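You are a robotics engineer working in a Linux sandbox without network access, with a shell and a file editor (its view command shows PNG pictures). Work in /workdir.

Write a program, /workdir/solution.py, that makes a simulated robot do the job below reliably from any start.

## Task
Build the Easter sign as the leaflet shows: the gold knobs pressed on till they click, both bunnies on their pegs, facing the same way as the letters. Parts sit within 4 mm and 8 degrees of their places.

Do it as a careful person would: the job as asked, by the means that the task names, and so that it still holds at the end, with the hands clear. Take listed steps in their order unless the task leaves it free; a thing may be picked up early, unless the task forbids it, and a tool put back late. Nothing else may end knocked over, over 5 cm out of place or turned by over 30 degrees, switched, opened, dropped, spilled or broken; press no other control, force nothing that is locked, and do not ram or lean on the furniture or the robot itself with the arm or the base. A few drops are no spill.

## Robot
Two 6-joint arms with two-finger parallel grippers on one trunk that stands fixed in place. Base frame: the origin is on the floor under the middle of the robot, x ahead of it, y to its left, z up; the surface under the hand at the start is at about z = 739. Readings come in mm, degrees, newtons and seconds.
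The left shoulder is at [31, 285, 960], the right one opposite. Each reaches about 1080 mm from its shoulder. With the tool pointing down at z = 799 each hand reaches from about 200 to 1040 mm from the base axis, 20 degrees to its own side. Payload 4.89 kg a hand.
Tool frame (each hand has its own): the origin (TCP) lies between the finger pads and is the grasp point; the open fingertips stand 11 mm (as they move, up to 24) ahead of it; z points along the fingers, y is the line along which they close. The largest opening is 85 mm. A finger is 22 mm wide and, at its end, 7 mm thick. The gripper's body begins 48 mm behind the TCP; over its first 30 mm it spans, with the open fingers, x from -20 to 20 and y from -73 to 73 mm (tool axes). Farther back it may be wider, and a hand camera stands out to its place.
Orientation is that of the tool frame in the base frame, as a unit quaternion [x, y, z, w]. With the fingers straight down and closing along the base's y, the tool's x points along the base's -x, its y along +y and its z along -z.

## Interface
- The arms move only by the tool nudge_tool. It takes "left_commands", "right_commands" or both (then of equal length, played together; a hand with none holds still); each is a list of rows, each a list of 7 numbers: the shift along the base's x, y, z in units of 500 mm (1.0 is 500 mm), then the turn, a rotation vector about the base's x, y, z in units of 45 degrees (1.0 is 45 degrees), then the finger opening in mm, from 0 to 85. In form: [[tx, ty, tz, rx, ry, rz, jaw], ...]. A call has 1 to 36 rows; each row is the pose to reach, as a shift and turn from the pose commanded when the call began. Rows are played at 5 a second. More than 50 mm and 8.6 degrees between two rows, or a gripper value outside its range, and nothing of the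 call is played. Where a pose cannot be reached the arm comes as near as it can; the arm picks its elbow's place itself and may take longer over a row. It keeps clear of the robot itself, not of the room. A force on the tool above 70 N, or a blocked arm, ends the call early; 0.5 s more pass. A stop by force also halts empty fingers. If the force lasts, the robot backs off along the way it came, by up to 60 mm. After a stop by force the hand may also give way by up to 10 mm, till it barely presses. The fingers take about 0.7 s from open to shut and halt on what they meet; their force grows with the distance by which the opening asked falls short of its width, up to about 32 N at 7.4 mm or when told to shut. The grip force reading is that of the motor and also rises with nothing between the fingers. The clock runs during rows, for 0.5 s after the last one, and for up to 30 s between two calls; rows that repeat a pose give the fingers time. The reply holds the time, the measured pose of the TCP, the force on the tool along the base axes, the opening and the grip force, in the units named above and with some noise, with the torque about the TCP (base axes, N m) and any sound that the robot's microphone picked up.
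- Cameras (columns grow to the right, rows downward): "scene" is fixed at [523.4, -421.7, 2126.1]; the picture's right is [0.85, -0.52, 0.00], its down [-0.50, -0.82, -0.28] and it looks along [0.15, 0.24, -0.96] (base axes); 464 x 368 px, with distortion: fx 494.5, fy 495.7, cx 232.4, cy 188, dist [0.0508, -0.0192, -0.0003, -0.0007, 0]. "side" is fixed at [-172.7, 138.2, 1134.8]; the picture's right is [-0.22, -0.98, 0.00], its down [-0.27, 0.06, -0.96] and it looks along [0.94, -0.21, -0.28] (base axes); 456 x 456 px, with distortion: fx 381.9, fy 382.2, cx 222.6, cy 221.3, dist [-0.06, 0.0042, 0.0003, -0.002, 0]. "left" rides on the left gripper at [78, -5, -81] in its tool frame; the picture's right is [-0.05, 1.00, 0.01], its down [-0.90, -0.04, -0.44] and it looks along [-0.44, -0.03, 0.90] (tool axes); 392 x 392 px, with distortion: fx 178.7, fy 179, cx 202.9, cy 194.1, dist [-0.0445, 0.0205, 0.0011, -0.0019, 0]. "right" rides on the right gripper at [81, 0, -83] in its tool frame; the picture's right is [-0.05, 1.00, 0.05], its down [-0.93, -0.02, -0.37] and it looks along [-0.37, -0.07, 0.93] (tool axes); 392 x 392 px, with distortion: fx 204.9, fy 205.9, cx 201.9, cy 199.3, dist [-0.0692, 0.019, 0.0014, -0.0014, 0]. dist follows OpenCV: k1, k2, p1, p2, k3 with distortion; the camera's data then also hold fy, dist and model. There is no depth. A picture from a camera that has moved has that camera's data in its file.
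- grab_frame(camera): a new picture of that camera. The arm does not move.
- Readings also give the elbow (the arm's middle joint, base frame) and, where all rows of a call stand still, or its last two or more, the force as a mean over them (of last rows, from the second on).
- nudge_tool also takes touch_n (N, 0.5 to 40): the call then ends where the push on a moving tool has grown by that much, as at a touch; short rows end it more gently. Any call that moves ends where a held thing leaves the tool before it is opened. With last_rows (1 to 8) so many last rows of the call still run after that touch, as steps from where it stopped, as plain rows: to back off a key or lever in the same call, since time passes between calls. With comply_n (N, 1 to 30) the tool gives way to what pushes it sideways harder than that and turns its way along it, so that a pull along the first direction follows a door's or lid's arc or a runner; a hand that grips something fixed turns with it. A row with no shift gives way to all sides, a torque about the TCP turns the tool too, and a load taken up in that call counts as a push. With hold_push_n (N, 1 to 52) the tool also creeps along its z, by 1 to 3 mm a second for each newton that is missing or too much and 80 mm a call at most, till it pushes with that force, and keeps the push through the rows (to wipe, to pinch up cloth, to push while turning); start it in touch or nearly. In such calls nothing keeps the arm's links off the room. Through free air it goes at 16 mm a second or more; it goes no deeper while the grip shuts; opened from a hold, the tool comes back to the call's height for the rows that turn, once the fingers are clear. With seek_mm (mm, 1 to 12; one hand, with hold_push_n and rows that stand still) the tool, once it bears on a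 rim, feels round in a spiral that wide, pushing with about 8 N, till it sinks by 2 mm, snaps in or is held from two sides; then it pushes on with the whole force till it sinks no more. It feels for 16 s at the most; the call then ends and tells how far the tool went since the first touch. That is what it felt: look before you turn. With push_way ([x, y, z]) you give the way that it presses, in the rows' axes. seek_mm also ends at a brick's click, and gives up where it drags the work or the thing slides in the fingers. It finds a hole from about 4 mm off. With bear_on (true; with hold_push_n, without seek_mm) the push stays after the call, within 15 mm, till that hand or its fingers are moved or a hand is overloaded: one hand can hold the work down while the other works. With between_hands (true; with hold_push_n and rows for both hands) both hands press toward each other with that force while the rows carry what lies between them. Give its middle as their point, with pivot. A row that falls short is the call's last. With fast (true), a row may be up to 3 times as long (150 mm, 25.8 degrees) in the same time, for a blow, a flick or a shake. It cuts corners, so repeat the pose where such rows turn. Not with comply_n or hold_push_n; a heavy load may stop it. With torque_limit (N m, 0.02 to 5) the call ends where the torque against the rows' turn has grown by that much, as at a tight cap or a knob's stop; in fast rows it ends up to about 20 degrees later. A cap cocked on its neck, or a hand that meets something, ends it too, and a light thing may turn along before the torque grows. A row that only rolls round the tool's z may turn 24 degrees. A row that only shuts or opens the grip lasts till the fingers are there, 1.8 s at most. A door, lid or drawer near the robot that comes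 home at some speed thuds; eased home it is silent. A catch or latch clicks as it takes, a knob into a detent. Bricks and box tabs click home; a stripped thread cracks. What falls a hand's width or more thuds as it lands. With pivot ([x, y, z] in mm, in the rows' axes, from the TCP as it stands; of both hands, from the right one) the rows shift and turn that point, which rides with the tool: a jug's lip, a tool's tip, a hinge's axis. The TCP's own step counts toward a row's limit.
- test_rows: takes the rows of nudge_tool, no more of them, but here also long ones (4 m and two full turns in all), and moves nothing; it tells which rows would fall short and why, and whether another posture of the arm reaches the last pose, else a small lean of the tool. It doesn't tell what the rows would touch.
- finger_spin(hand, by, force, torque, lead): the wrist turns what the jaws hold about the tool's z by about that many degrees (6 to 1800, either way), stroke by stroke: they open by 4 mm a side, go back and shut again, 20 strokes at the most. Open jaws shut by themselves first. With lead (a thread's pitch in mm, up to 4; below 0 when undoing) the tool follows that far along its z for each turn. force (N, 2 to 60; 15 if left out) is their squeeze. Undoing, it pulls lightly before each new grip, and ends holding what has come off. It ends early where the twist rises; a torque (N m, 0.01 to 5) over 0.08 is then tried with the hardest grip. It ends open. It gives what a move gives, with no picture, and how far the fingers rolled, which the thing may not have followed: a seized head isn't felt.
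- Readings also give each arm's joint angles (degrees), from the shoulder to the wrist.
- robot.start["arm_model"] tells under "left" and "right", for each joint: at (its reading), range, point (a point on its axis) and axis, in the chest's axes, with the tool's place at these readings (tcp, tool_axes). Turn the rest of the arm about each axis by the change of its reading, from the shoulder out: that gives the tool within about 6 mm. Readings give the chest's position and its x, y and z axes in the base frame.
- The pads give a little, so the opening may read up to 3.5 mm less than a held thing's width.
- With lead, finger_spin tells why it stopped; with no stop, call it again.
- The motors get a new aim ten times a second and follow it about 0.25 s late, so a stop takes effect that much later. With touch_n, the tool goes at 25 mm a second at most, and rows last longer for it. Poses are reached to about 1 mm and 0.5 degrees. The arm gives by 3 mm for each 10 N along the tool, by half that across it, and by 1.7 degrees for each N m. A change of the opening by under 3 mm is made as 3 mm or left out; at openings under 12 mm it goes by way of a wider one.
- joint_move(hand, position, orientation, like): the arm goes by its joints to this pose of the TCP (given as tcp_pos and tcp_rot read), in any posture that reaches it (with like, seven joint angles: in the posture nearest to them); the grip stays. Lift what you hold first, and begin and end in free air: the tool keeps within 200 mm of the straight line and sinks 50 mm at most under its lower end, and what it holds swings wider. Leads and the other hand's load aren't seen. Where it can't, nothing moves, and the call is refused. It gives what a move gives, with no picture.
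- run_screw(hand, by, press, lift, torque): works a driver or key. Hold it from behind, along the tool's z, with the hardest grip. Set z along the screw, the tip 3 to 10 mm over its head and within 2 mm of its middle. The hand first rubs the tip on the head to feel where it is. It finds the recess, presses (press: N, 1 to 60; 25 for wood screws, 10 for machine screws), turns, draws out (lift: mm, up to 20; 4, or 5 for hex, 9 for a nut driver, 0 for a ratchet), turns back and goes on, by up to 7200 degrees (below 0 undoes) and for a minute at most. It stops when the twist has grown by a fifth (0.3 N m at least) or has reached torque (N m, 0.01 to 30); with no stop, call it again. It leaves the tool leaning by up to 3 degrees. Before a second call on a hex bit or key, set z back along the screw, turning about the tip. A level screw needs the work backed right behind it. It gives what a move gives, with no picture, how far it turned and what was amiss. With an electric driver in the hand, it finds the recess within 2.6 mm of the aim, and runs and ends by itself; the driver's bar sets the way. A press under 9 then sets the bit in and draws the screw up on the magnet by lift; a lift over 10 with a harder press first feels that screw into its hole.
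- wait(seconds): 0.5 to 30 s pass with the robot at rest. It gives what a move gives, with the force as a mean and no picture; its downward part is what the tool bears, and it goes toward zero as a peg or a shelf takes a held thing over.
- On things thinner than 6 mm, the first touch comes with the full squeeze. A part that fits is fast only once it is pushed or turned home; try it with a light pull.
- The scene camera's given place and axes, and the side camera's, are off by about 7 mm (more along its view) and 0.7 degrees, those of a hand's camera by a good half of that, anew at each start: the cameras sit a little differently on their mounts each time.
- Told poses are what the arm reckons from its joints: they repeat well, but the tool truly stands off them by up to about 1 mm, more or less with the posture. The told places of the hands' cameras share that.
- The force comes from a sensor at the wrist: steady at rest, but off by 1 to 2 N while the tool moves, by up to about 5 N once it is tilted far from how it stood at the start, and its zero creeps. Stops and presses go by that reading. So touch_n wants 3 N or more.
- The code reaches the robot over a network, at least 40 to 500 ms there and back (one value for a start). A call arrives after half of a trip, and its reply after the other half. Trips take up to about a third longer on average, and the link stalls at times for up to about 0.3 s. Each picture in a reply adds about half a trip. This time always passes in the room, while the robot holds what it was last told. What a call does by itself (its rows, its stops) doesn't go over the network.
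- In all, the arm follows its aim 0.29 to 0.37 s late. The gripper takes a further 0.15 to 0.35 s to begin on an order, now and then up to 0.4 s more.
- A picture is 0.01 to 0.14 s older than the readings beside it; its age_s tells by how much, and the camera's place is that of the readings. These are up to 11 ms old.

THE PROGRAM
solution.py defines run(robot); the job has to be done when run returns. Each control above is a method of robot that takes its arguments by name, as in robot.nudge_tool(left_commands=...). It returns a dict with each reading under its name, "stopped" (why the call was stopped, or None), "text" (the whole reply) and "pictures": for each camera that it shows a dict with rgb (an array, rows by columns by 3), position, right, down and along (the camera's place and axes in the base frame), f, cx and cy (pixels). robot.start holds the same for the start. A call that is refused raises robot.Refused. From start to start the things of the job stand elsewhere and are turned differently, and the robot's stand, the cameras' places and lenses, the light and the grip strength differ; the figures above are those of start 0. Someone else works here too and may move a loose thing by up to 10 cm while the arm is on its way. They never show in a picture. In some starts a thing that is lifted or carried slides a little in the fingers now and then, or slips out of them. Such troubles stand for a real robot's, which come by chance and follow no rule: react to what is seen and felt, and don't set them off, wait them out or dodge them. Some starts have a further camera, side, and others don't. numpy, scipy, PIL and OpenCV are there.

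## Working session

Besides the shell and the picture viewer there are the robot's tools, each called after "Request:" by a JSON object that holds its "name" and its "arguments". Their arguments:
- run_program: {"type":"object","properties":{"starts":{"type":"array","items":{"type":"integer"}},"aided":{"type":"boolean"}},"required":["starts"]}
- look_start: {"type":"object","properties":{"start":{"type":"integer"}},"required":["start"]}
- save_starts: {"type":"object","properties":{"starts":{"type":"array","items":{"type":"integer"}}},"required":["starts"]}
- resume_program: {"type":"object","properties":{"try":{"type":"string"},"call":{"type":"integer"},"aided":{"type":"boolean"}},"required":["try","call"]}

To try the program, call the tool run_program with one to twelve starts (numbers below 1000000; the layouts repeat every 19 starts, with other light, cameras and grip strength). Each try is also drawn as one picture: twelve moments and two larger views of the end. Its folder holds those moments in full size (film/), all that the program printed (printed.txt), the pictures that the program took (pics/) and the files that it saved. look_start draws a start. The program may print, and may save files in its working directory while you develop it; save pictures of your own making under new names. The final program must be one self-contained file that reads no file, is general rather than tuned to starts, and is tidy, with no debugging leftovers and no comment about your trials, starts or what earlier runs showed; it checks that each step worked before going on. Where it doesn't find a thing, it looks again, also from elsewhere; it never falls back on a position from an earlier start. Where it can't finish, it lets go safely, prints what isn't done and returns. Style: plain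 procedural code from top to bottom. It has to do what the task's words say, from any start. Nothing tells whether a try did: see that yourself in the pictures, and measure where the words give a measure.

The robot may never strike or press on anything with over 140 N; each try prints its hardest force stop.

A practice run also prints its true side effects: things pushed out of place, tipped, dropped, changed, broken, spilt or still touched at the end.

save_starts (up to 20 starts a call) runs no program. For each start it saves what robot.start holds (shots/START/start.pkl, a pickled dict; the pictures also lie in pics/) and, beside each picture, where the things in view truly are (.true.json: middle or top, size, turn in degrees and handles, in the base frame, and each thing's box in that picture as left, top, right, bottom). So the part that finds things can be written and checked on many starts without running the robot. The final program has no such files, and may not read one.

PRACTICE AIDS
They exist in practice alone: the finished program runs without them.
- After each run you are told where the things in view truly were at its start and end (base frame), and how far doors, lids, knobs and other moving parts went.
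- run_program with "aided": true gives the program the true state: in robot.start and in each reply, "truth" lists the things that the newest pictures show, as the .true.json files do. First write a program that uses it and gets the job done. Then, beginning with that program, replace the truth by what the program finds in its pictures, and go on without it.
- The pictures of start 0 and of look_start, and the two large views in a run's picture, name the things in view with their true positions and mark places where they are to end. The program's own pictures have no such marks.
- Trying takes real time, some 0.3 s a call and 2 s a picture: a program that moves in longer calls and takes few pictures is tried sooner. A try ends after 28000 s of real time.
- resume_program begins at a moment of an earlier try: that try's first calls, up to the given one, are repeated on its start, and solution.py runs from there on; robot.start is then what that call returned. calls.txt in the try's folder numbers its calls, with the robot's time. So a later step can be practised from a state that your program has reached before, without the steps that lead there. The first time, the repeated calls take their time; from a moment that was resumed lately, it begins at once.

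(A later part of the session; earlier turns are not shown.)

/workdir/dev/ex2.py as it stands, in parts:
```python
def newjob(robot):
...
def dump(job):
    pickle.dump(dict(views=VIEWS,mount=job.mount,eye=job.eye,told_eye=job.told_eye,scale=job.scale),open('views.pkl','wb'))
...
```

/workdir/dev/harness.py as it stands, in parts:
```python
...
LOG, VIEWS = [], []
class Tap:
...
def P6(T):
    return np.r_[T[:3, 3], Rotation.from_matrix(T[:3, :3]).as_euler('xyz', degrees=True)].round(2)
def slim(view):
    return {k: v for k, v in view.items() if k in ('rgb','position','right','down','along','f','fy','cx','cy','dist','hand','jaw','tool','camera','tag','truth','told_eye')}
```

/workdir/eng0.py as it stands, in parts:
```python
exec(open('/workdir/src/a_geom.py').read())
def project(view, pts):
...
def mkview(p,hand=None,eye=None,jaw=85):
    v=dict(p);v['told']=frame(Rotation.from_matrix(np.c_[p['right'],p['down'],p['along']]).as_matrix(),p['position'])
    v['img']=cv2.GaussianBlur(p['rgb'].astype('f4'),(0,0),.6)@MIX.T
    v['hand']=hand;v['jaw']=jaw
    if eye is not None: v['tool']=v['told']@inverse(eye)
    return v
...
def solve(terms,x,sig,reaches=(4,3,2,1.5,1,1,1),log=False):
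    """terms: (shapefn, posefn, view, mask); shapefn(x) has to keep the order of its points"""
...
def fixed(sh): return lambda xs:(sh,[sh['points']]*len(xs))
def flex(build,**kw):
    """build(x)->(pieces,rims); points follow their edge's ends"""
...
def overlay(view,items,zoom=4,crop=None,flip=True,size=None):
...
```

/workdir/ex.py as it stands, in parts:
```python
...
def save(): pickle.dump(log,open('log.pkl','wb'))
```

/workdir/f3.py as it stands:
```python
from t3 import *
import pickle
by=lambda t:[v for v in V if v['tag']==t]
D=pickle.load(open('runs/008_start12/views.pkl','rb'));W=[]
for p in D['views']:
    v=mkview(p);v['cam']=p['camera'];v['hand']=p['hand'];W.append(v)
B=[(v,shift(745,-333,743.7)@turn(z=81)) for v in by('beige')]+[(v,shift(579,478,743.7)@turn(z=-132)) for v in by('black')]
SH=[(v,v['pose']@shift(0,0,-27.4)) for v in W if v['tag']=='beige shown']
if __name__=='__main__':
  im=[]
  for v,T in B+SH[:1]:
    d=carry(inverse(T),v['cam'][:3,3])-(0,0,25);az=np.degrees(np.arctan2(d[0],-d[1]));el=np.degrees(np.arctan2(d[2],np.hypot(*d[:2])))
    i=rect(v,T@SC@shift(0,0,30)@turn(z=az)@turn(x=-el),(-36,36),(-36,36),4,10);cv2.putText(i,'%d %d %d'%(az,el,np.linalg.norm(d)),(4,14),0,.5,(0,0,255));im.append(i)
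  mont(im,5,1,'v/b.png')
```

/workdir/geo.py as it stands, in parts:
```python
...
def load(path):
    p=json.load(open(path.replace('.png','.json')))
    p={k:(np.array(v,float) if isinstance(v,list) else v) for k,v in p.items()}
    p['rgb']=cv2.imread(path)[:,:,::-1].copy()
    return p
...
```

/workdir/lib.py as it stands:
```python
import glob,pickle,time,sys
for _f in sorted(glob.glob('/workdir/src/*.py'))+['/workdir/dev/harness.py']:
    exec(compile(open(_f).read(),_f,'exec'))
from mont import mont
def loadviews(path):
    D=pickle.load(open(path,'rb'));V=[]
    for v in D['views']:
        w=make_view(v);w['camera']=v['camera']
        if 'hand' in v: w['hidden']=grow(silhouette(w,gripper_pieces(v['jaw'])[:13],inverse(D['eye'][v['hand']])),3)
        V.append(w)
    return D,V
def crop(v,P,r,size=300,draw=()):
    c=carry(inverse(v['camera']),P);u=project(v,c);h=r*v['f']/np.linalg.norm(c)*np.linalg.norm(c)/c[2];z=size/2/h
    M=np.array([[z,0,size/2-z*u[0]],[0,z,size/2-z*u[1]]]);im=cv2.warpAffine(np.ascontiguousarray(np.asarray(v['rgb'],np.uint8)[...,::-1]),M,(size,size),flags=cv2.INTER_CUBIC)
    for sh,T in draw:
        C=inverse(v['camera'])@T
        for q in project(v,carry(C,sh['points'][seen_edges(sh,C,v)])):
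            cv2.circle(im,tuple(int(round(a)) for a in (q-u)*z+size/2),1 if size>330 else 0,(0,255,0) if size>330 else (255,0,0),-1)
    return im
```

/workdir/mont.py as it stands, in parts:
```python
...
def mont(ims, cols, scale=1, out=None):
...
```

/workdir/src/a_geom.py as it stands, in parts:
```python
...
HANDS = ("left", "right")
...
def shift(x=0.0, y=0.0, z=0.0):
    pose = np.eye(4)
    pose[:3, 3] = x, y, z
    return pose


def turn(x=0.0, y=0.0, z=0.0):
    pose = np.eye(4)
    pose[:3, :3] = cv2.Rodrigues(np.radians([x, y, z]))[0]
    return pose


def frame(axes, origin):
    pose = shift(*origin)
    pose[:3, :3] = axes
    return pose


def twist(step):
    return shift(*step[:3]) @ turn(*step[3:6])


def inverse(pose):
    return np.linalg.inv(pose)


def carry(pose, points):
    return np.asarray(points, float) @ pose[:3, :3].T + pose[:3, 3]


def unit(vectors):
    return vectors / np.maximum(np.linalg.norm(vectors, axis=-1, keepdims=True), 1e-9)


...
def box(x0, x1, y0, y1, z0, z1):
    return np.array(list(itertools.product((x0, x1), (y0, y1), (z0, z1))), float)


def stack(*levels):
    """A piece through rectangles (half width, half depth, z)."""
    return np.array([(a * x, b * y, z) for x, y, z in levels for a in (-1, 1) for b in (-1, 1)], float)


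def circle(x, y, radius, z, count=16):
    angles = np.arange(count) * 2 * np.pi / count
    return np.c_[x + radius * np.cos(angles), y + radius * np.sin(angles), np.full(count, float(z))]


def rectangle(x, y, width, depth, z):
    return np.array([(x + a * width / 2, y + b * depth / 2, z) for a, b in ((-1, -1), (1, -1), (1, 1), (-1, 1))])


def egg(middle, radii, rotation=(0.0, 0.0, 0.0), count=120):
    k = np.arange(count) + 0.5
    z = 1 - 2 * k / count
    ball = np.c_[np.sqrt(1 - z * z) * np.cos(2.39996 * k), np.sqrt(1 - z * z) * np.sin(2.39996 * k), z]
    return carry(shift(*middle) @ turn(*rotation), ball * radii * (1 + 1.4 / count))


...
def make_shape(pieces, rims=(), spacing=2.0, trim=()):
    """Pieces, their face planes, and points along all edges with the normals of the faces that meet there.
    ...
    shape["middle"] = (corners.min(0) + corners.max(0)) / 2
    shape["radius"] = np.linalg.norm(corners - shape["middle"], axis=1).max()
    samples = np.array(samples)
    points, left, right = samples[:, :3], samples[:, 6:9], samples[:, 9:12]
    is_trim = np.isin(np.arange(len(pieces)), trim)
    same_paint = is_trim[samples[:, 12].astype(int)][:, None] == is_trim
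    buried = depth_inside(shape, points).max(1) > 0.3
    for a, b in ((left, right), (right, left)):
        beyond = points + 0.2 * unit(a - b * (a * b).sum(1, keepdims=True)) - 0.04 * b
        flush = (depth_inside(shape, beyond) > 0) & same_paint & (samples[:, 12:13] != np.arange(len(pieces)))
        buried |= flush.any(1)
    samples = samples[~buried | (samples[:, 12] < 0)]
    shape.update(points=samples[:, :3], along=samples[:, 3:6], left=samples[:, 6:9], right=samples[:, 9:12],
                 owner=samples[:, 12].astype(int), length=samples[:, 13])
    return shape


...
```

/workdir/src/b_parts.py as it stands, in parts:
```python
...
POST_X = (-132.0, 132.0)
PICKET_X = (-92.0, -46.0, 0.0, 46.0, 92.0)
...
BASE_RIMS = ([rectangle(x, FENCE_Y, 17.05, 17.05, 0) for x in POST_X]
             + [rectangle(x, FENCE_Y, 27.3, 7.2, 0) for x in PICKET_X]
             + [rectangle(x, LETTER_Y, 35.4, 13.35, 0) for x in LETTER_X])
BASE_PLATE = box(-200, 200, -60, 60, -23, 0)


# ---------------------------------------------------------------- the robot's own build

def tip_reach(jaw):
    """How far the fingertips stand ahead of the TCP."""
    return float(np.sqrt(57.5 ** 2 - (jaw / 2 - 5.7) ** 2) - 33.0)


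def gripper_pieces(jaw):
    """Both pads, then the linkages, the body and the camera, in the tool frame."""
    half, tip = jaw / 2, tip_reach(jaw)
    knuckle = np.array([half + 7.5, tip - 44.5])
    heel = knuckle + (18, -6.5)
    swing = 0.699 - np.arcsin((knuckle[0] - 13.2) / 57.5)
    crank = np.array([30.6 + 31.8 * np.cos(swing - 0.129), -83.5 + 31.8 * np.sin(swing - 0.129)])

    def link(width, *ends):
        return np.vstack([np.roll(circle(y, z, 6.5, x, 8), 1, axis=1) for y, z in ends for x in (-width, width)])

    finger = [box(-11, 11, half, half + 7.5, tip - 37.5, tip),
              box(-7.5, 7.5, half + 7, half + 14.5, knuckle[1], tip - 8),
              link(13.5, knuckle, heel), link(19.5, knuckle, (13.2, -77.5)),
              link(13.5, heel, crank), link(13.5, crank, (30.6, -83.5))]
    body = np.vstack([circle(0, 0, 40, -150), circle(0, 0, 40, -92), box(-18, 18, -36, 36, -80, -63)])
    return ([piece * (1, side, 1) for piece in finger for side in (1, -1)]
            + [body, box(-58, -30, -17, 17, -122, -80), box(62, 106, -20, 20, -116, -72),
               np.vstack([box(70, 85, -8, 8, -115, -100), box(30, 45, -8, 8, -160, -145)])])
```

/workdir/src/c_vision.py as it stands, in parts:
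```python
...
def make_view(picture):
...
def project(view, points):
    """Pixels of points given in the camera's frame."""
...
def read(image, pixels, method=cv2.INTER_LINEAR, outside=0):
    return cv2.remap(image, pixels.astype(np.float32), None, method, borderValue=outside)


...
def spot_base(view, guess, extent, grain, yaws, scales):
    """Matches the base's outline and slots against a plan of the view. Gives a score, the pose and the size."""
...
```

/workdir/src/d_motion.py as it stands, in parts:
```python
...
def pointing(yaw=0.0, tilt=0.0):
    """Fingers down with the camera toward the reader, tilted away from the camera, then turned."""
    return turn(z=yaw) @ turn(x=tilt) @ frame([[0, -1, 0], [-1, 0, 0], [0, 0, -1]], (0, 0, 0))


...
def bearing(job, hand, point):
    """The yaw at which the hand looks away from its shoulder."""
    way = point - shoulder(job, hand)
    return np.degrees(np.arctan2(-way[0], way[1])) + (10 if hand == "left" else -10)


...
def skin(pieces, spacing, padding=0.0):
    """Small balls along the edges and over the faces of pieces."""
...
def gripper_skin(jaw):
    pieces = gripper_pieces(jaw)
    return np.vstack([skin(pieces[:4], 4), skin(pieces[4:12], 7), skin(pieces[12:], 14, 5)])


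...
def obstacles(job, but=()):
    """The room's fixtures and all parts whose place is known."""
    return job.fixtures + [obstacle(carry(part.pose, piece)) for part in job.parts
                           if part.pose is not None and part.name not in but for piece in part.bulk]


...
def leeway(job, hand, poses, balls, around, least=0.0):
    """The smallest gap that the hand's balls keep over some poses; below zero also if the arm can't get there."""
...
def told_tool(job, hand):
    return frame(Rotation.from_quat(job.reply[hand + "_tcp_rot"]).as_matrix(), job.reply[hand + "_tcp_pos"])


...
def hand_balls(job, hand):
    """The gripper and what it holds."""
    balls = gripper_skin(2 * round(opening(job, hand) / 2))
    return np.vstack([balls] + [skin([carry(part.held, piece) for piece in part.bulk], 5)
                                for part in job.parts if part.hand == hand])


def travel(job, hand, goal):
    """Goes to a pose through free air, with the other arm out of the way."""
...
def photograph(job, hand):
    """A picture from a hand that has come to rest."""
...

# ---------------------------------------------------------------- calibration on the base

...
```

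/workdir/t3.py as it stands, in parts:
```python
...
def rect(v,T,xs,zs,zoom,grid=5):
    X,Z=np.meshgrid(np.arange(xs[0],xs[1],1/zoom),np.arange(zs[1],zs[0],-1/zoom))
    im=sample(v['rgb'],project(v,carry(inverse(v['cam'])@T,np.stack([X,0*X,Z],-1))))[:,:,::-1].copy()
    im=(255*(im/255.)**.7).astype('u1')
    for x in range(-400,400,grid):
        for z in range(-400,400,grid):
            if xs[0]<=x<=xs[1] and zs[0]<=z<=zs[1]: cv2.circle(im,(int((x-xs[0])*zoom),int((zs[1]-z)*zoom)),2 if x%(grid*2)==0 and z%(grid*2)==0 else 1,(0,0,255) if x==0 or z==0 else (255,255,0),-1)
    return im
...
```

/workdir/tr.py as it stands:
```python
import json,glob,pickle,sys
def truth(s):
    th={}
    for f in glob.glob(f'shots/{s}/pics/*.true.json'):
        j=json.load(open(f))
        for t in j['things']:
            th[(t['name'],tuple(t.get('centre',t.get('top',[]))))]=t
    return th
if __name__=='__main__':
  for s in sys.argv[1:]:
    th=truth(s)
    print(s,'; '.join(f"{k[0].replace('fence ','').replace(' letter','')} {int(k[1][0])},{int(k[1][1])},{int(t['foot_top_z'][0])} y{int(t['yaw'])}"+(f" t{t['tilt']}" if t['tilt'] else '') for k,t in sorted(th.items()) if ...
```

View /workdir/v/b.png

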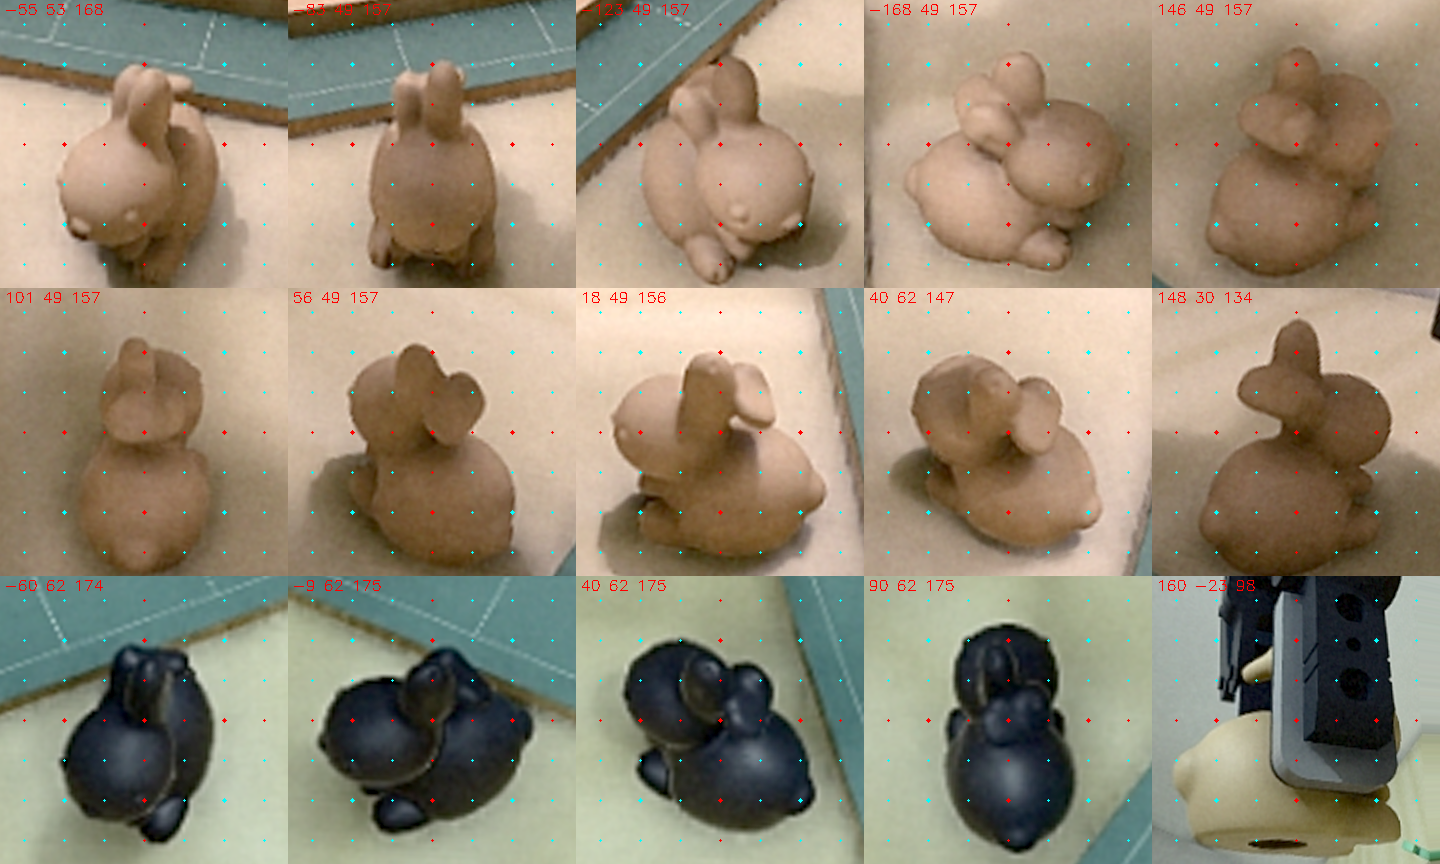

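```bash
cd /workdir && cat > f4.py <<'EOF'
from f3 import *
names='body head tail foot ear1 ear2 flap nose paw'.split()
P0=np.array([[0,6,12,16.5,20,17,0,0,0],[0,-13,33,12,14.5,12,0,0,0],[0,24.5,13,4.5,4.5,4.5,0,0,0],[13,-12,3,4.5,9,5,0,0,15],[3,-3,50,3.8,6,9.5,0,0,0],[-5,3,46,3.5,6,7,-20,0,0],[1,9,47,8,5,2.5,0,0,0],[0,-26,29,2.5,2.5,2.5,0,0,0],[0,-12,12,9,7,5,0,0,0]],float)
cnt=[160,100,30,40,50,40,40,16,30]
def bunny(p):
    p=np.reshape(p[:81],(9,9));e=[egg(q[:3],q[3:6],q[6:],c) for q,c in zip(p,cnt)];e.append(e[3]*(-1,1,1))
    return [np.maximum(x,(-99,-99,0)) for x in e],[]
sig=np.tile([1.5]*3+[.8]*3+[8]*3,(9,1))
for k in(0,1,2,7,8): sig[k,[0,7,8]]=0
sig[[2,7,8],6]=0
sf=flex(bunny);terms=[]
for k,(v,T) in enumerate(B):
    j=81+6*(k>=10);terms.append((sf,lambda x,v=v,T=T,j=j:inverse(v['cam'])@T@turn(z=-90)@twist(x[j:])@SC,v,None))
x=np.r_[P0.ravel(),np.zeros(12)];S0=np.r_[sig.ravel(),[.2,.2,.01,0,0,1]*2]
x=solve(terms,x,S0*.3,(4,3,3,2,2));x=solve(terms,x,S0*.5,(2,2,1.5,1.5,1,1,1),log=True)
for n,q in zip(names,x[:81].reshape(9,9)): print(n,q.round(1).tolist())
print(x[81:]);np.save('bunny.npy',x)
sh=make_shape(*bunny(x));print(sh['corners'].min(0),sh['corners'].max(0))
ims=[overlay(v,[(sh,pf(x))],crop=5,size=280) for _,pf,v,_ in terms][::2]
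# underside
for v,T in SH:
    T=T@turn(z=-90)@twist(x[81:])@SC
    hole=flex(lambda p:([box(0,1,0,1,20,21)],[circle(p[0],p[1],p[2],0)]))
    i=rect(v,T@turn(x=90),(-20,20),(-15,25),7);ims.append(i)
ims+=[overlay(v,[(sh,inverse(v['cam'])@T@turn(z=-90)@twist(x[81:])@SC)],crop=5,size=280) for v,T in SH[::2]]
mont(ims,5,1,'v/a.png')
EOF
time python3 f4.py
```

```text
left eye spread [0.12 0.22 0.11] [0.03 0.05 0.04]
right eye spread [0.16 0.16 0.19] [0.04 0.06 0.04]
res [0.42 0.48 0.38 0.43 0.48 0.42 0.37 0.4  0.34 0.35 0.57 0.4  0.38 0.45]
body [0.0, 4.9, 8.5, 17.9, 20.6, 19.7, 10.1, 0.0, 0.0]
head [0.0, -13.2, 29.1, 13.9, 14.9, 12.6, 16.5, 0.0, 0.0]
tail [0.0, 24.5, 13.1, 5.0, 4.2, 4.7, 0.0, 0.0, 0.0]
foot [13.3, -10.1, 2.0, 4.2, 8.6, 5.6, -1.7, -8.7, 4.6]
ear1 [2.8, -1.9, 46.9, 4.9, 6.6, 11.2, 0.0, -1.9, 0.9]
ear2 [-6.0, 4.0, 42.1, 3.9, 6.0, 6.5, -20.7, -1.8, -1.7]
flap [0.8, 8.5, 43.7, 7.6, 5.2, 2.8, -19.1, -4.7, 11.1]
nose [0.0, -26.3, 28.8, 2.3, 2.6, 2.6, 0.0, 0.0, 0.0]
paw [0.0, -14.1, 11.6, 10.1, 7.2, 5.0, 0.0, 0.0, 0.0]
[-0.11  0.07 -0.    0.    0.    4.58 -0.42 -0.11  0.    0.    0.    3.83]
[-18.01 -28.81   0.  ] [17.98 28.65 58.17]
real	0m3.453s
user	0m6.265s
sys	0m0.240s
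```

View /workdir/v/a.png

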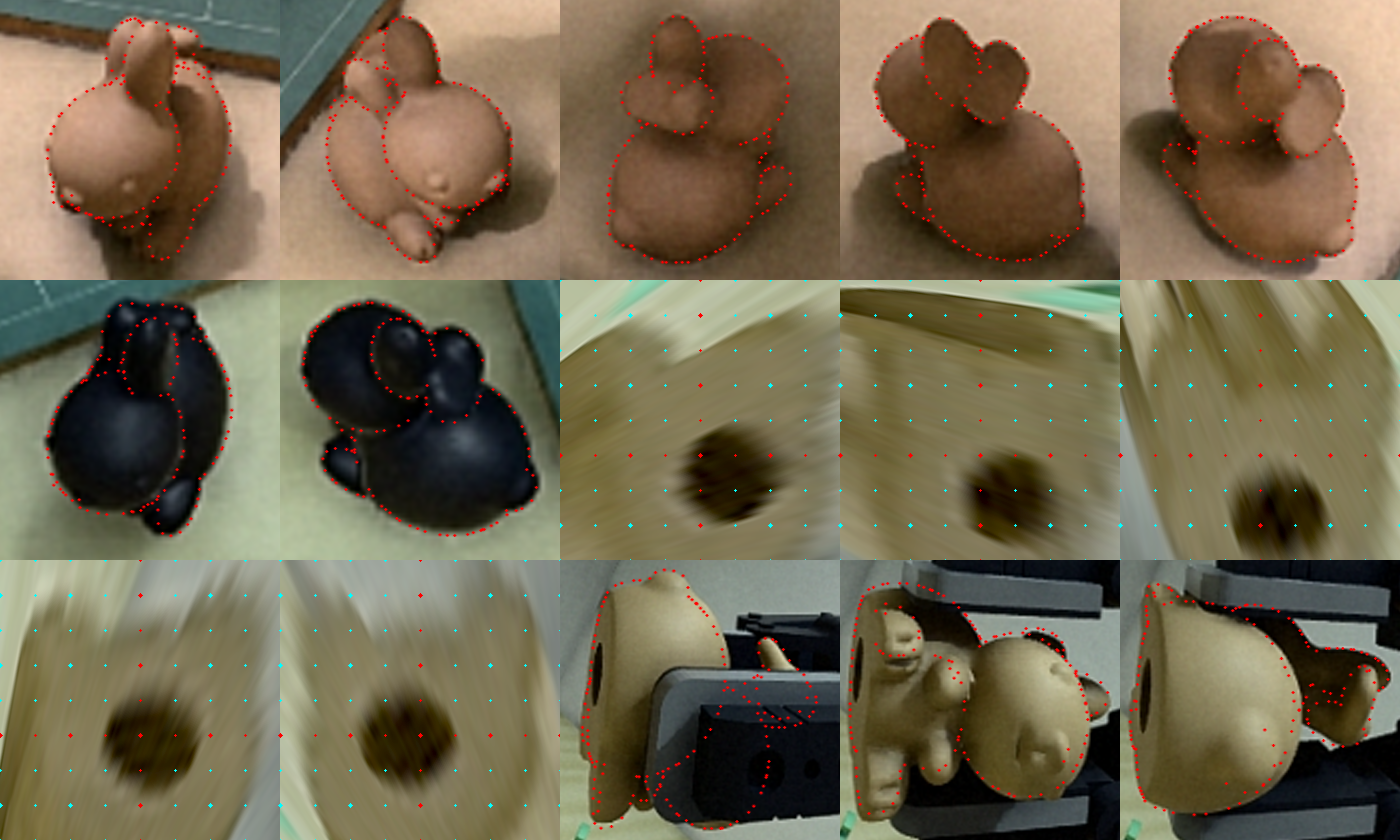

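```bash
cd /workdir && cat > f5.py <<'EOF'
from f3 import *
exec(open('src/b_parts.py').read())
def gmask(v,h='right'):
    m=np.zeros((392,392),'u1')
    for q in gripper_pieces(v['jaws'][h])[:13]: cv2.fillConvexPoly(m,cv2.convexHull(project(v,carry(inverse(v['cam'])@v['tools'][h],q)).astype('i4')),1)
    return cv2.dilate(m,np.ones((9,9),'u1'))
cnt=[160,100,30,40,50,40,40,16,30]
def bunny(p):
    p=np.reshape(p[:81],(9,9));e=[egg(q[:3],q[3:6],q[6:],c) for q,c in zip(p,cnt)];e.append(e[3]*(-1,1,1))
    return [np.maximum(x,(-99,-99,0)) for x in e],[]
xb=np.load('bunny.npy');bs=make_shape(*bunny(xb));ims=[]
hole=flex(lambda p:([box(0,.1,0,.1,-.2,-.1)],[circle(p[0],-p[1],p[2],0,24)]))
terms=[]
for v,T in SH:
    pf=lambda x,v=v,T=T:twist(x[3:])@inverse(v['cam'])@T@turn(z=-86)@twist(x[9:])@SC
    terms+=[(fixed(bs),pf,v,gmask(v)),(hole,lambda x,pf=pf:pf(x)@turn(x=180),v,None)]
x=solve(terms,[0,4,6.5]+[0]*12,[1,1,1,2,2,2,0,0,0,1,1,1,1,1,1],(3,2,1.5,1,1),log=True);print('hole',x)
for k in(0,8): v=terms[k][2];ims.append(overlay(v,[(bs,terms[k][1](x)),(hole([x])[0],terms[k+1][1](x))],crop=4,size=280))
def go(name,build,p,sig,inst,spread,crop=5,cam=0,reaches=(3,2,1.5,1,1,1),trim=(),show=2):
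    n=len(p);sf=flex(build,trim=trim);terms=[]
    for k,views in enumerate(inst):
        for v,T,m in views: terms.append((sf,lambda x,k=k,v=v,T=T:shift(*x[n:n+3])@inverse(v['cam'])@T@twist(x[n+3+6*k:])@SC,v,m))
    x=solve(terms,p+[0]*(3+6*len(inst)),[0]*n+[cam]*3+spread*len(inst),reaches)
    x=solve(terms,x,list(np.ones(n)*sig)+[cam]*3+spread*len(inst),reaches,log=True);print(name,x[:n],x[n:])
    for _,pf,v,_ in terms[:show]: ims.append(overlay(v,[(sf([x])[0],pf(x))],crop=crop,size=280))
    return x
go('tab',lambda p:([stack((p[0]-p[2],p[1]-p[2],0),(p[0],p[1],p[3]),(p[0],p[1],p[4])),box(-15.8,-7.2,-6,6,p[4],35)],[]),[17,6,1.5,2,16],.7,[[(v,v['pose']@shift(0,0,-28.5),gmask(v)) for v in W if v['tag']=='orange shown']],[1]*6,cam=2,trim=(0,))
def lathe(*lv,n=20): return np.vstack([circle(0,0,r,z,n) for r,z in lv])
def knob(p):
    a=np.linspace(np.arcsin(p[1]/p[0]),-1.45,10);return [lathe(*zip(p[0]*np.cos(a),p[0]*np.sin(a)),n=24)],[circle(0,0,p[2],p[1])]
go('knob',knob,[11,8.5,4.5],.7,[[(v,v['pose']@turn(x=180),gmask(v)) for v in W if v['tag']=='knob shown'][::-1]],[1]*3+[0]*3,cam=2,show=1)
go('post',lambda p:([stack((p[0],p[0],17),(p[0],p[0],p[1])),lathe((p[2],p[1]),(p[2],p[3]),(p[4],87))],[]),[8,67,4,85,3],1,[[(v,shift(656,411,751)@turn(z=96),None) for v in by('post')]],[2,2,1,2,2,2],trim=(1,))
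D2=pickle.load(open('runs/006_start12/views.pkl','rb'));W2=[]
for p in D2['views']:
    v=mkview(p);v['cam']=p['camera'];W2.append(v)
pv=[v for v in W2 if v['tag']=='peg']+[v for v in W2 if v['tag']in('cal','over')]
go('peg',lambda p:([lathe((p[0],0),(p[0],p[1]),(p[2],p[3]))],[]),[5.5,8,3,12],2,[[(v,shift(x*S,-9*S,0),None) for v in pv] for x in(-176,176)],[3,3,0,0,0,0],reaches=(5,4,3,2,1.5,1,1),crop=8)
go('rail',lambda p:([box(-p[0],p[0],-p[1],p[1],-p[2],0)],[rectangle(x,0,p[3],p[4],0) for x in PICKET_X]+[circle(x*p[6],0,p[5],0) for x in(-1,1)]),[145,10,8,27.5,7.5,4.5,132],1,[[(v,shift(626,69,769)@turn(z=-79),None) for v in by('rail')]],[2,2,2,0,0,1],show=1)
mont(ims,5,1,'v/a.png')
EOF
time python3 f5.py
```

```text
left eye spread [0.12 0.22 0.11] [0.03 0.05 0.04]
right eye spread [0.16 0.16 0.19] [0.04 0.06 0.04]
res [0.91 1.67 0.5  0.32 0.4  0.31 0.88 1.14 0.6  1.51]
hole [ 0.    4.    6.5   0.03  0.43 -1.81  0.    0.    0.    0.58  0.28 -0.14  0.38 -0.19 -1.21]
res [0.2  0.16 0.25 0.08 0.1 ]
tab [17.09  6.03  1.55  1.91 16.3 ] [-0.43 -0.49 -0.19  0.23 -0.16  0.07 -0.38 -0.04 -0.13]
res [0.22 0.19 0.17 0.04]
knob [11.34  8.02  3.98] [ 0.14  0.3  -1.05 -0.09 -0.43  0.13  0.    0.    0.  ]
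res [0.18 0.15 0.16]
post [ 8.09 69.    3.94 84.64  2.99] [ 0.    0.    0.    1.06  0.54  0.2   0.62 -0.67  0.28]
res [0.52 0.36 0.42 0.3  0.47 0.17 0.2  0.29 0.36 0.35 0.2  0.34 0.36 0.7  0.47 0.28 0.21 0.21 0.17 0.31 0.26 0.62 0.23 1.17 0.29 0.31 0.36 0.51 0.42]
peg [ 5.03  8.17  3.6  11.57] [ 0.    0.    0.    5.31 -3.08  0.    0.    0.    0.   -5.54 -3.05  0.    0.    0.    0.  ]
res [0.16 0.11 0.15]
rail [145.08   9.89   7.75  27.64   7.55   4.67 132.2 ] [ 0.    0.    0.   -0.09 -0.06  0.56  0.    0.    0.45]
real	0m2.132s
user	0m2.355s
sys	0m0.237s
```

View /workdir/v/a.png

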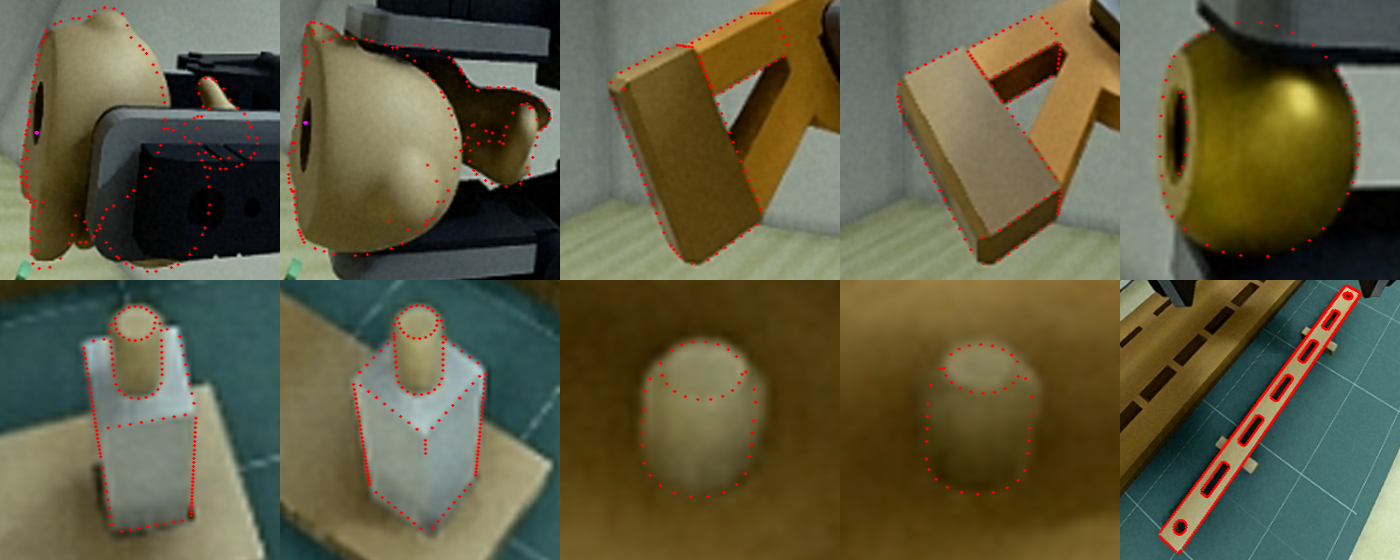

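```bash
cd /workdir && python3 - <<'EOF'
s=open('src/a_geom.py').read()
s=s.replace('''def egg(''','''def lathe(*levels):
    """A round piece through circles (radius, z)."""
    return np.vstack([circle(0, 0, radius, z) for radius, z in levels])


def prism(outline, half_depth=6.0):
    return np.array([(x, y, z) for x, z in outline for y in (-half_depth, half_depth)], float)


def stroke(path, width=8.5):
    """The pieces of a letter's stroke along a path of points (x, z)."""
    path = np.array(path, float)
    along = unit(np.diff(path, axis=0))[np.r_[0, 0:len(path) - 1, -1]]
    mitre = unit(along[:-1] + along[1:])
    half = mitre[:, ::-1] * (1, -1) * width / 2 / (mitre * along[1:]).sum(1, keepdims=True)
    return [prism(np.vstack([(path - half)[k:k + 2], (path + half)[k:k + 2]])) for k in range(len(path) - 1)]


def egg(''')
s=s.replace("- 0.04 * b","- 0.2 * b")
open('src/a_geom.py','w').write(s)
s=open('src/b_parts.py').read()
s=s.replace('''BASE_PLATE = box(-200, 200, -60, 60, -23, 0)
''','''BASE_PLATE = box(-200, 200, -60, 60, -23, 0)
PEGS = ((-170.0, -12.0, 0.0), (170.0, -12.0, 0.0))


def kit_shapes(scale):
    """Each kind of part, upright and facing the reader, with the origin in the middle of its foot."""
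    tab = stack((15.5, 4.5, 0), (17, 6, 1.8), (17, 6, 16))
    leg = prism([(-17, 16), (-8.2, 16), (2.7, 61.5), (-6.1, 61.5)])
    hook = np.array([(13.3, 13.2), (6.3, 18.2), (0, 18.7), (-6.3, 18), (-10.9, 13.9), (-11.4, 7.9), (-6.4, 2.6)])
    bowl = [(2.2 + 9.3 * np.cos(a), 47.6 + 9.6 * np.sin(a)) for a in np.radians(np.arange(90, -91, -30))]
    foot = egg((13.3, -14.6, 2), (4.2, 8.6, 5.6), (0, -9, 5), 30)
    bunny = [egg((0, 0.4, 8.5), (17.9, 20.6, 19.7), (10, 0, 0), 160), egg((0, -17.7, 29.1), (13.9, 14.9, 12.6), (16, 0, 0), 90),
             egg((2.8, -6.4, 47.1), (4.9, 6.6, 11.4), count=40), egg((-6, -0.5, 42.1), (3.9, 6, 6.5), (-21, 0, 0), 30),
             egg((0.8, 4, 43.7), (7.6, 5.2, 2.8), (-19, -5, 11), 30), egg((0, 20, 13.1), (5, 4.2, 4.7), count=24),
             egg((0, -30.8, 28.8), (2.3, 2.6, 2.6), count=14), egg((0, -18.6, 11.6), (10, 7, 5), count=24),
             foot, foot * (-1, 1, 1)]
    kinds = {
        "base": ([BASE_PLATE] + [lathe((5.2, 0), (5.2, 9), (3.6, 11.7)) + peg for peg in PEGS], BASE_RIMS, ()),
        "post": ([stack((6.5, 6.5, 0), (8, 8, 1.8), (8, 8, 69)), lathe((4, 69), (4, 85), (3, 87))], (), (1,)),
        "rail": ([box(-145, 145, -10, 10, 0, 8)],
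                 [rectangle(x, 0, 27.6, 7.6, 8) for x in PICKET_X] + [circle(x, 0, 4.7, 8) for x in POST_X], ()),
        "knob": ([lathe(*[(11.15 * np.cos(a), 8 + 11.1 * np.sin(a)) for a in np.linspace(-0.805, 1.43, 9)])], (), ()),
        "picket": ([stack((11.5, 1.8, 0), (13, 3, 1.8), (13, 3, 102), (0.3, 3, 118))], (), ()),
        "E": ([tab, box(-15.7, -7, -6, 6, 16, 61.5), box(-7, 16.5, -6, 6, 52.9, 61.5),
               box(-7, 11.4, -6, 6, 34.3, 43.1), box(-7, 16.5, -6, 6, 16, 24.6)], (), (0,)),
        "A": ([tab, leg, leg * (-1, 1, 1), box(-8, 8, -6, 6, 26.1, 35.3)], (), (0,)),
        "S": ([tab] + stroke(np.vstack([hook, -hook[::-1]]) + (0, 38.8), 8.4), (), (0,)),
        "T": ([tab, box(-16.8, 16.8, -6, 6, 53, 61.5), box(-4.3, 4.3, -6, 6, 16, 53)], (), (0,)),
        "R": ([tab, box(-15.8, -7.2, -6, 6, 16, 61.5), prism([(-6, 37), (4.6, 37), (16.8, 16), (6.8, 16)])]
              + stroke([(-7.2, 57.2), *bowl, (-7.2, 38)], 8.6), (), (0,)),
        "bunny": ([np.maximum(carry(turn(z=4), piece), (-99, -99, 0)) for piece in bunny], (), ())}
    return {kind: make_shape([piece * scale for piece in pieces], [rim * scale for rim in rims],
                             3.5 if rims else 2.0, trim) for kind, (pieces, rims, trim) in kinds.items()}
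''')
open('src/b_parts.py','w').write(s)
EOF
cat > t6.py <<'EOF'
from lib import *
from tr import truth
t=time.time();K=kit_shapes(.95);print(time.time()-t,{k:(len(s['points']),len(s['planes'])) for k,s in K.items()})
im=np.full((620,1300,3),255,'u1');U=lambda p:(int(p[0]+650),int(300-p[1]))
col=dict(post=(0,0,0),rail=(0,100,150),picket=(150,150,150),pink=(180,100,255),yellow=(0,220,220),green=(0,180,0),blue=(255,100,0),purple=(200,0,150),orange=(0,130,255),black=(0,0,0),beige=(100,160,200))
for x in range(-600,601,100): cv2.line(im,U((x,300)),U((x,-320)),(230,)*3)
for y in range(-300,301,100): cv2.line(im,U((-650,y)),U((650,y)),(230,)*3)
M={}
for s in range(19):
    st=pickle.load(open(f'shots/{s}/start.pkl','rb'))
    _,T,_=spot_base(make_view(st['pictures']['scene']),shift(720,0,772)@turn(z=-90),640,4,np.arange(-85,86,2.5),[.96]);M[s]=inverse(T)
    for t in truth(s):
        p=carry(M[s],t['centre']);c=[v for k,v in col.items() if k in t['name']][0];cv2.circle(im,U(p),9 if 'bunny' in t['name'] else 3,c,1 if 'bunny' in t['name'] else -1)
pickle.dump(M,open('mounts.pkl','wb'))
cv2.rectangle(im,U((-192,58)),U((192,-58)),(0,0,255));cv2.imwrite('v/a.png',im)
print(np.array([P6(M[s])[[0,1,2,5]] for s in M]).T.round())
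EOF
python3 t6.py; cat > t7.py <<'EOF'
from t3 import *
exec(open('src/b_parts.py').read())
ims=[]
for v in V:
    if v['tag']=='gripper' and v['hand']=='right':
        r=v['r'];T=frame(Rotation.from_quat(r['left_tcp_rot']).as_matrix(),r['left_tcp_pos']);v['rgb']=(255*(v['rgb']/255.)**.6).astype('u1')
        ims.append(overlay(v,[(make_shape(gripper_pieces(r['left_finger_gap']),spacing=4),inverse(v['cam'])@T)],crop=25,size=420))
mont(ims,3,1,'v/b.png')
EOF
python3 t7.py
```

```text
0.1462709903717041 {'base': (1000, 74), 'post': (384, 44), 'rail': (462, 6), 'knob': (304, 130), 'picket': (288, 12), 'E': (406, 34), 'A': (366, 28), 'S': (356, 88), 'T': (320, 22), 'R': (375, 70), 'bunny': (1870, 807)}
left eye spread [0.12 0.22 0.11] [0.03 0.05 0.04]
right eye spread [0.16 0.16 0.19] [0.04 0.06 0.04]Traceback (most recent call last):
  File "/workdir/t6.py", line 13, in <module>
    p=carry(M[s],t['centre']);c=[v for k,v in col.items() if k in t['name']][0];cv2.circle(im,U(p),9 if 'bunny' in t['name'] else 3,c,1 if 'bunny' in t['name'] else -1)
                 ~^^^^^^^^^^
TypeError: tuple indices must be integers or slices, not str
```

View /workdir/v/a.png

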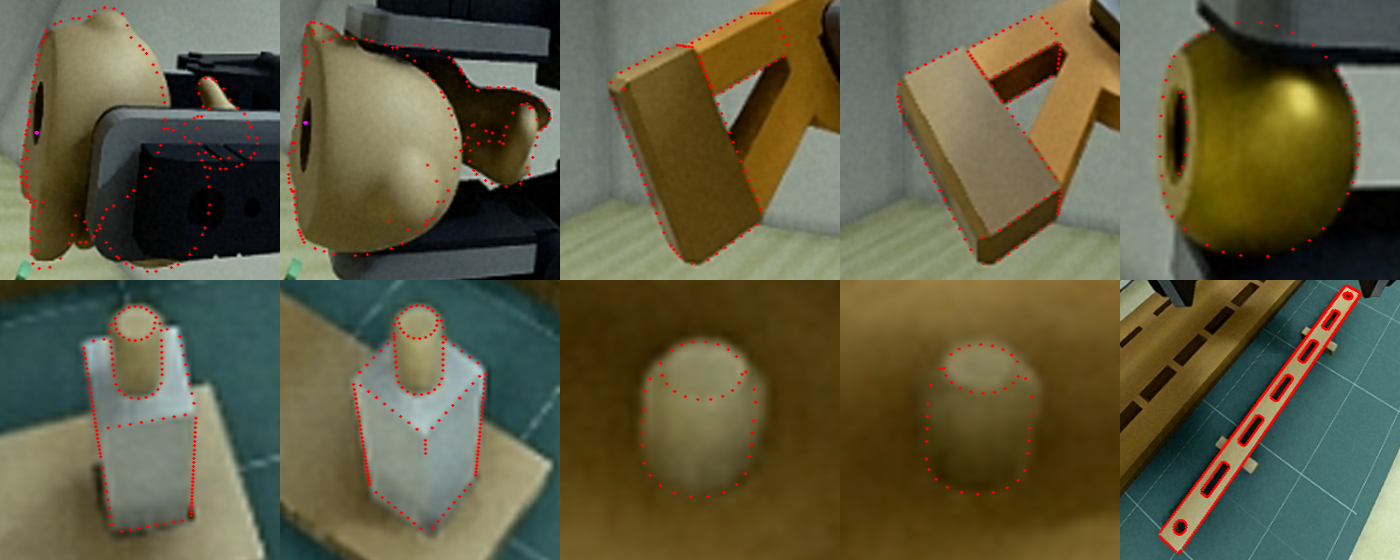

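View /workdir/v/b.png

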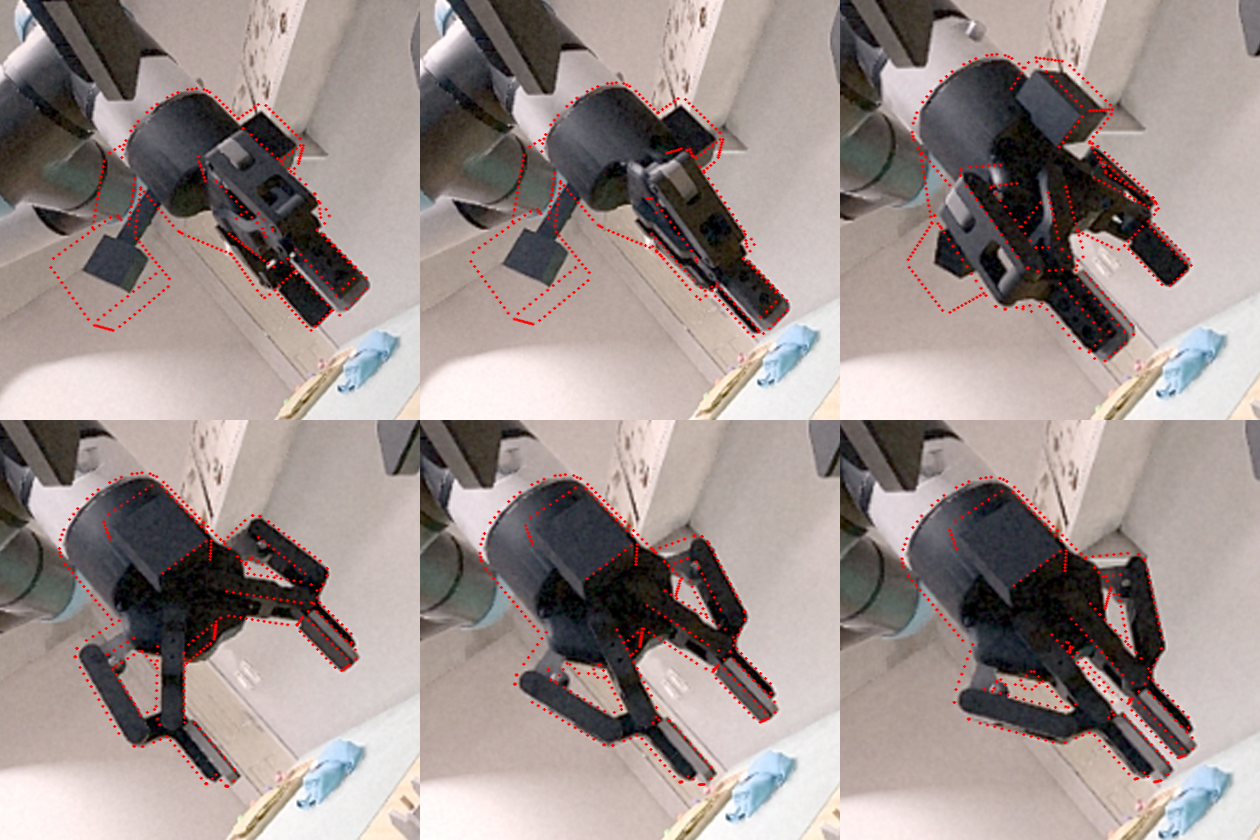

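```bash
cd /workdir && cat tr.py | head -20; sed -i 's/for t in truth(s):/for t in truth(s).values():/' t6.py && cat >> t6.py <<'EOF'
E=[]
for s in range(39):
    st=pickle.load(open(f'shots/{s}/start.pkl','rb'))
    for h in HANDS:
        e=inverse(told_tool(SimpleNamespace(reply=st),h))@make_view(st['pictures'][h])['told'];E.append(np.r_[e[:3,3],e[:3,2],st['pictures'][h]['f'],st['pictures'][h]['rgb'].shape[0]])
print(np.min(E,0),np.max(E,0))
EOF
python3 t6.py
```

```text
import json,glob,pickle,sys
def truth(s):
    th={}
    for f in glob.glob(f'shots/{s}/pics/*.true.json'):
        j=json.load(open(f))
        for t in j['things']:
            th[(t['name'],tuple(t.get('centre',t.get('top',[]))))]=t
    return th
if __name__=='__main__':
  for s in sys.argv[1:]:
    th=truth(s)
    print(s,'; '.join(f"{k[0].replace('fence ','').replace(' letter','')} {int(k[1][0])},{int(k[1][1])},{int(t['foot_top_z'][0])} y{int(t['yaw'])}"+(f" t{t['tilt']}" if t['tilt'] else '') for k,t in sorted(th.items()) if 'picket' not in k[0]), [t['size'] for k,t in th.items() if 'rail' in k[0]])
0.13959312438964844 {'base': (1000, 74), 'post': (384, 44), 'rail': (462, 6), 'knob': (304, 130), 'picket': (288, 12), 'E': (406, 34), 'A': (366, 28), 'S': (356, 88), 'T': (320, 22), 'R': (375, 70), 'bunny': (1870, 807)}
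[[-461.  -83.   52.  -40.   -7. -106.  -32.  -52.  -95.  -81.  -17.  -98.  -19.   17.  -12.  -88.   25.  -24.  -91.]
 [-644. -744. -787. -723. -616. -681. -795. -690. -654. -713. -787. -795. -732. -591. -760. -819. -637. -742. -762.]
 [-772. -772. -772. -772. -772. -772. -772. -772. -772. -772. -772. -772. -772. -772. -772. -772. -772. -772. -772.]
 [  55.   78.   85.   88.   88.   92.   82.   85.   98.   80.  105.   85.   80.   98.   90.   85.   82.   92.   78.]]
[ 73.9   -6.9  -85.7   -0.51  -0.07   0.86 172.9  392.  ] [ 86.28   6.6  -76.5   -0.35   0.07   0.94 240.6  392.  ]
```

View /workdir/v/a.png

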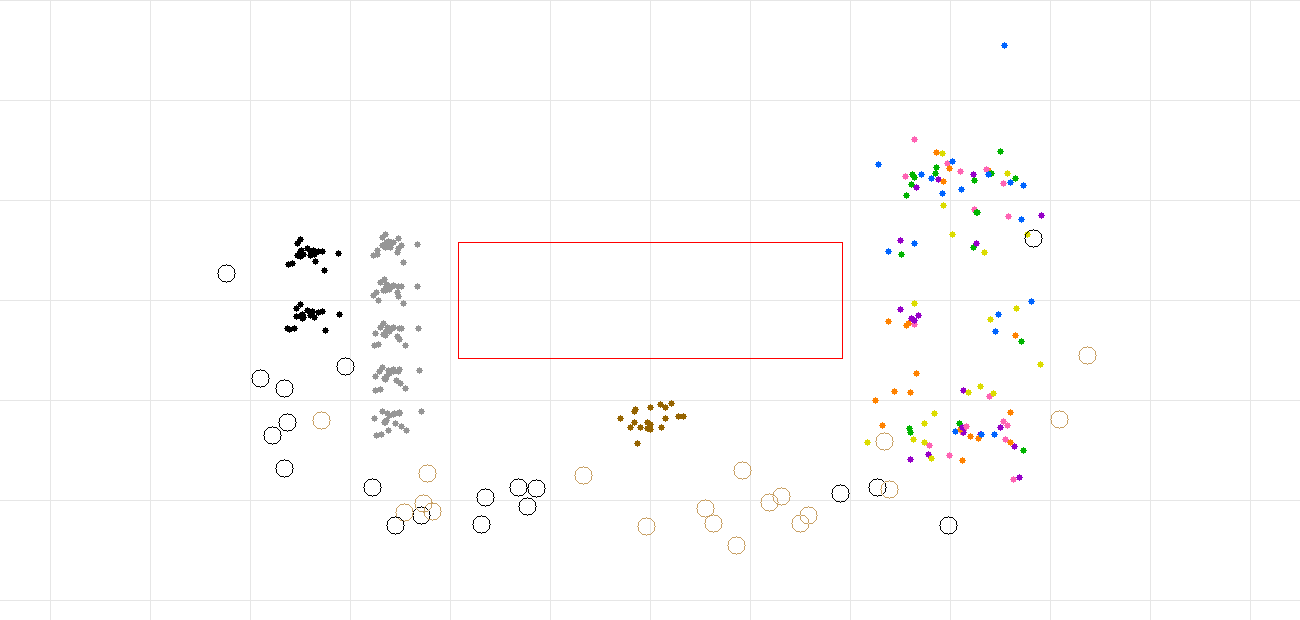

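```bash
cd /workdir && python3 - <<'EOF'
s=open('src/b_parts.py').read()
s=s.replace('''box(-58, -30, -17, 17, -122, -80), box(62, 106, -20, 20, -116, -72),
               np.vstack([box(70, 85, -8, 8, -115, -100), box(30, 45, -8, 8, -160, -145)])])''','''box(-56, -30, -17, 17, -128, -82),
               prism([(62, -82), (96, -72), (106, -92), (98, -104), (70, -112)], 19),
               prism([(70, -90), (75, -110), (36, -132), (36, -105)], 10)])''')
open('src/b_parts.py','w').write(s)
s=open('src/d_motion.py').read()
s=s.replace("skin(pieces[12:], 14, 5)","skin(pieces[12:], 14, 3)")
s=s.replace('''# ---------------------------------------------------------------- calibration''','''def vantage(job, hand, aim, yaw, distance, lowest=-20.0):
    """A free pose from which the hand's camera looks down on a point, leaning no more than it must."""
    around = obstacles(job)
    heading = bearing(job, hand, aim)
    choices = itertools.product((0, 12, 24, 36, 48), (0, 20, 45, 80, 130), (0, -50, 50), (0, -25, 25))
    for tilt, back, aside, roll in sorted(choices, key=lambda c: c[0] + c[1] / 2 + abs(c[2]) / 20 + abs(c[3]) / 2):
        far = distance + back
        pose = (shift(*aim) @ turn(z=heading + aside) @ turn(x=tilt) @ pointing(yaw + roll - heading - aside)
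                @ shift(0.2 * far - 80, 0, 82 - far))
        if pose[2, 3] > lowest and leeway(job, hand, [pose], hand_balls(job, hand), around, 15) >= 15:
            return pose
    return None


def survey(job, hand, offset=(0.0, 0.0), yaw=0.0, distance=290.0):
    """Pictures of the hand's half of the table."""
    views = []
    for x, y in ((90, -190), (250, -190), (410, -190), (410, -20), (410, 150), (270, 150), (250, -20), (90, 0)):
        aim = np.array([(x + offset[0]) * (-1 if hand == "left" else 1), y + offset[1], -20])
        pose = vantage(job, hand, aim, yaw, distance, 140)
        if pose is not None:
            travel(job, hand, pose)
            views.append(photograph(job, hand))
    return views


# ---------------------------------------------------------------- calibration''')
open('src/d_motion.py','w').write(s)
EOF
cat > dev/ex5.py <<'EOF'
def run(robot):
    robot=Tap(robot);job=newjob(robot)
    try:
        for h in HANDS[::-1]:
            for v in survey(job,h): v['tag']='survey';VIEWS.append(slim(v));print(h,P6(v['tool']))
    except Exception: print(traceback.format_exc())
    VIEWS[0]['truths']=[r['truth'] for _,_,r in LOG if r.get('truth')]
    dump(job)
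EOF
cat src/[a-d]_*.py dev/harness.py dev/ex2.py dev/ex5.py | sed 's/;print(h,P6(v\[.tool.\]))//' > solution.py
```

```text
(no output)
```

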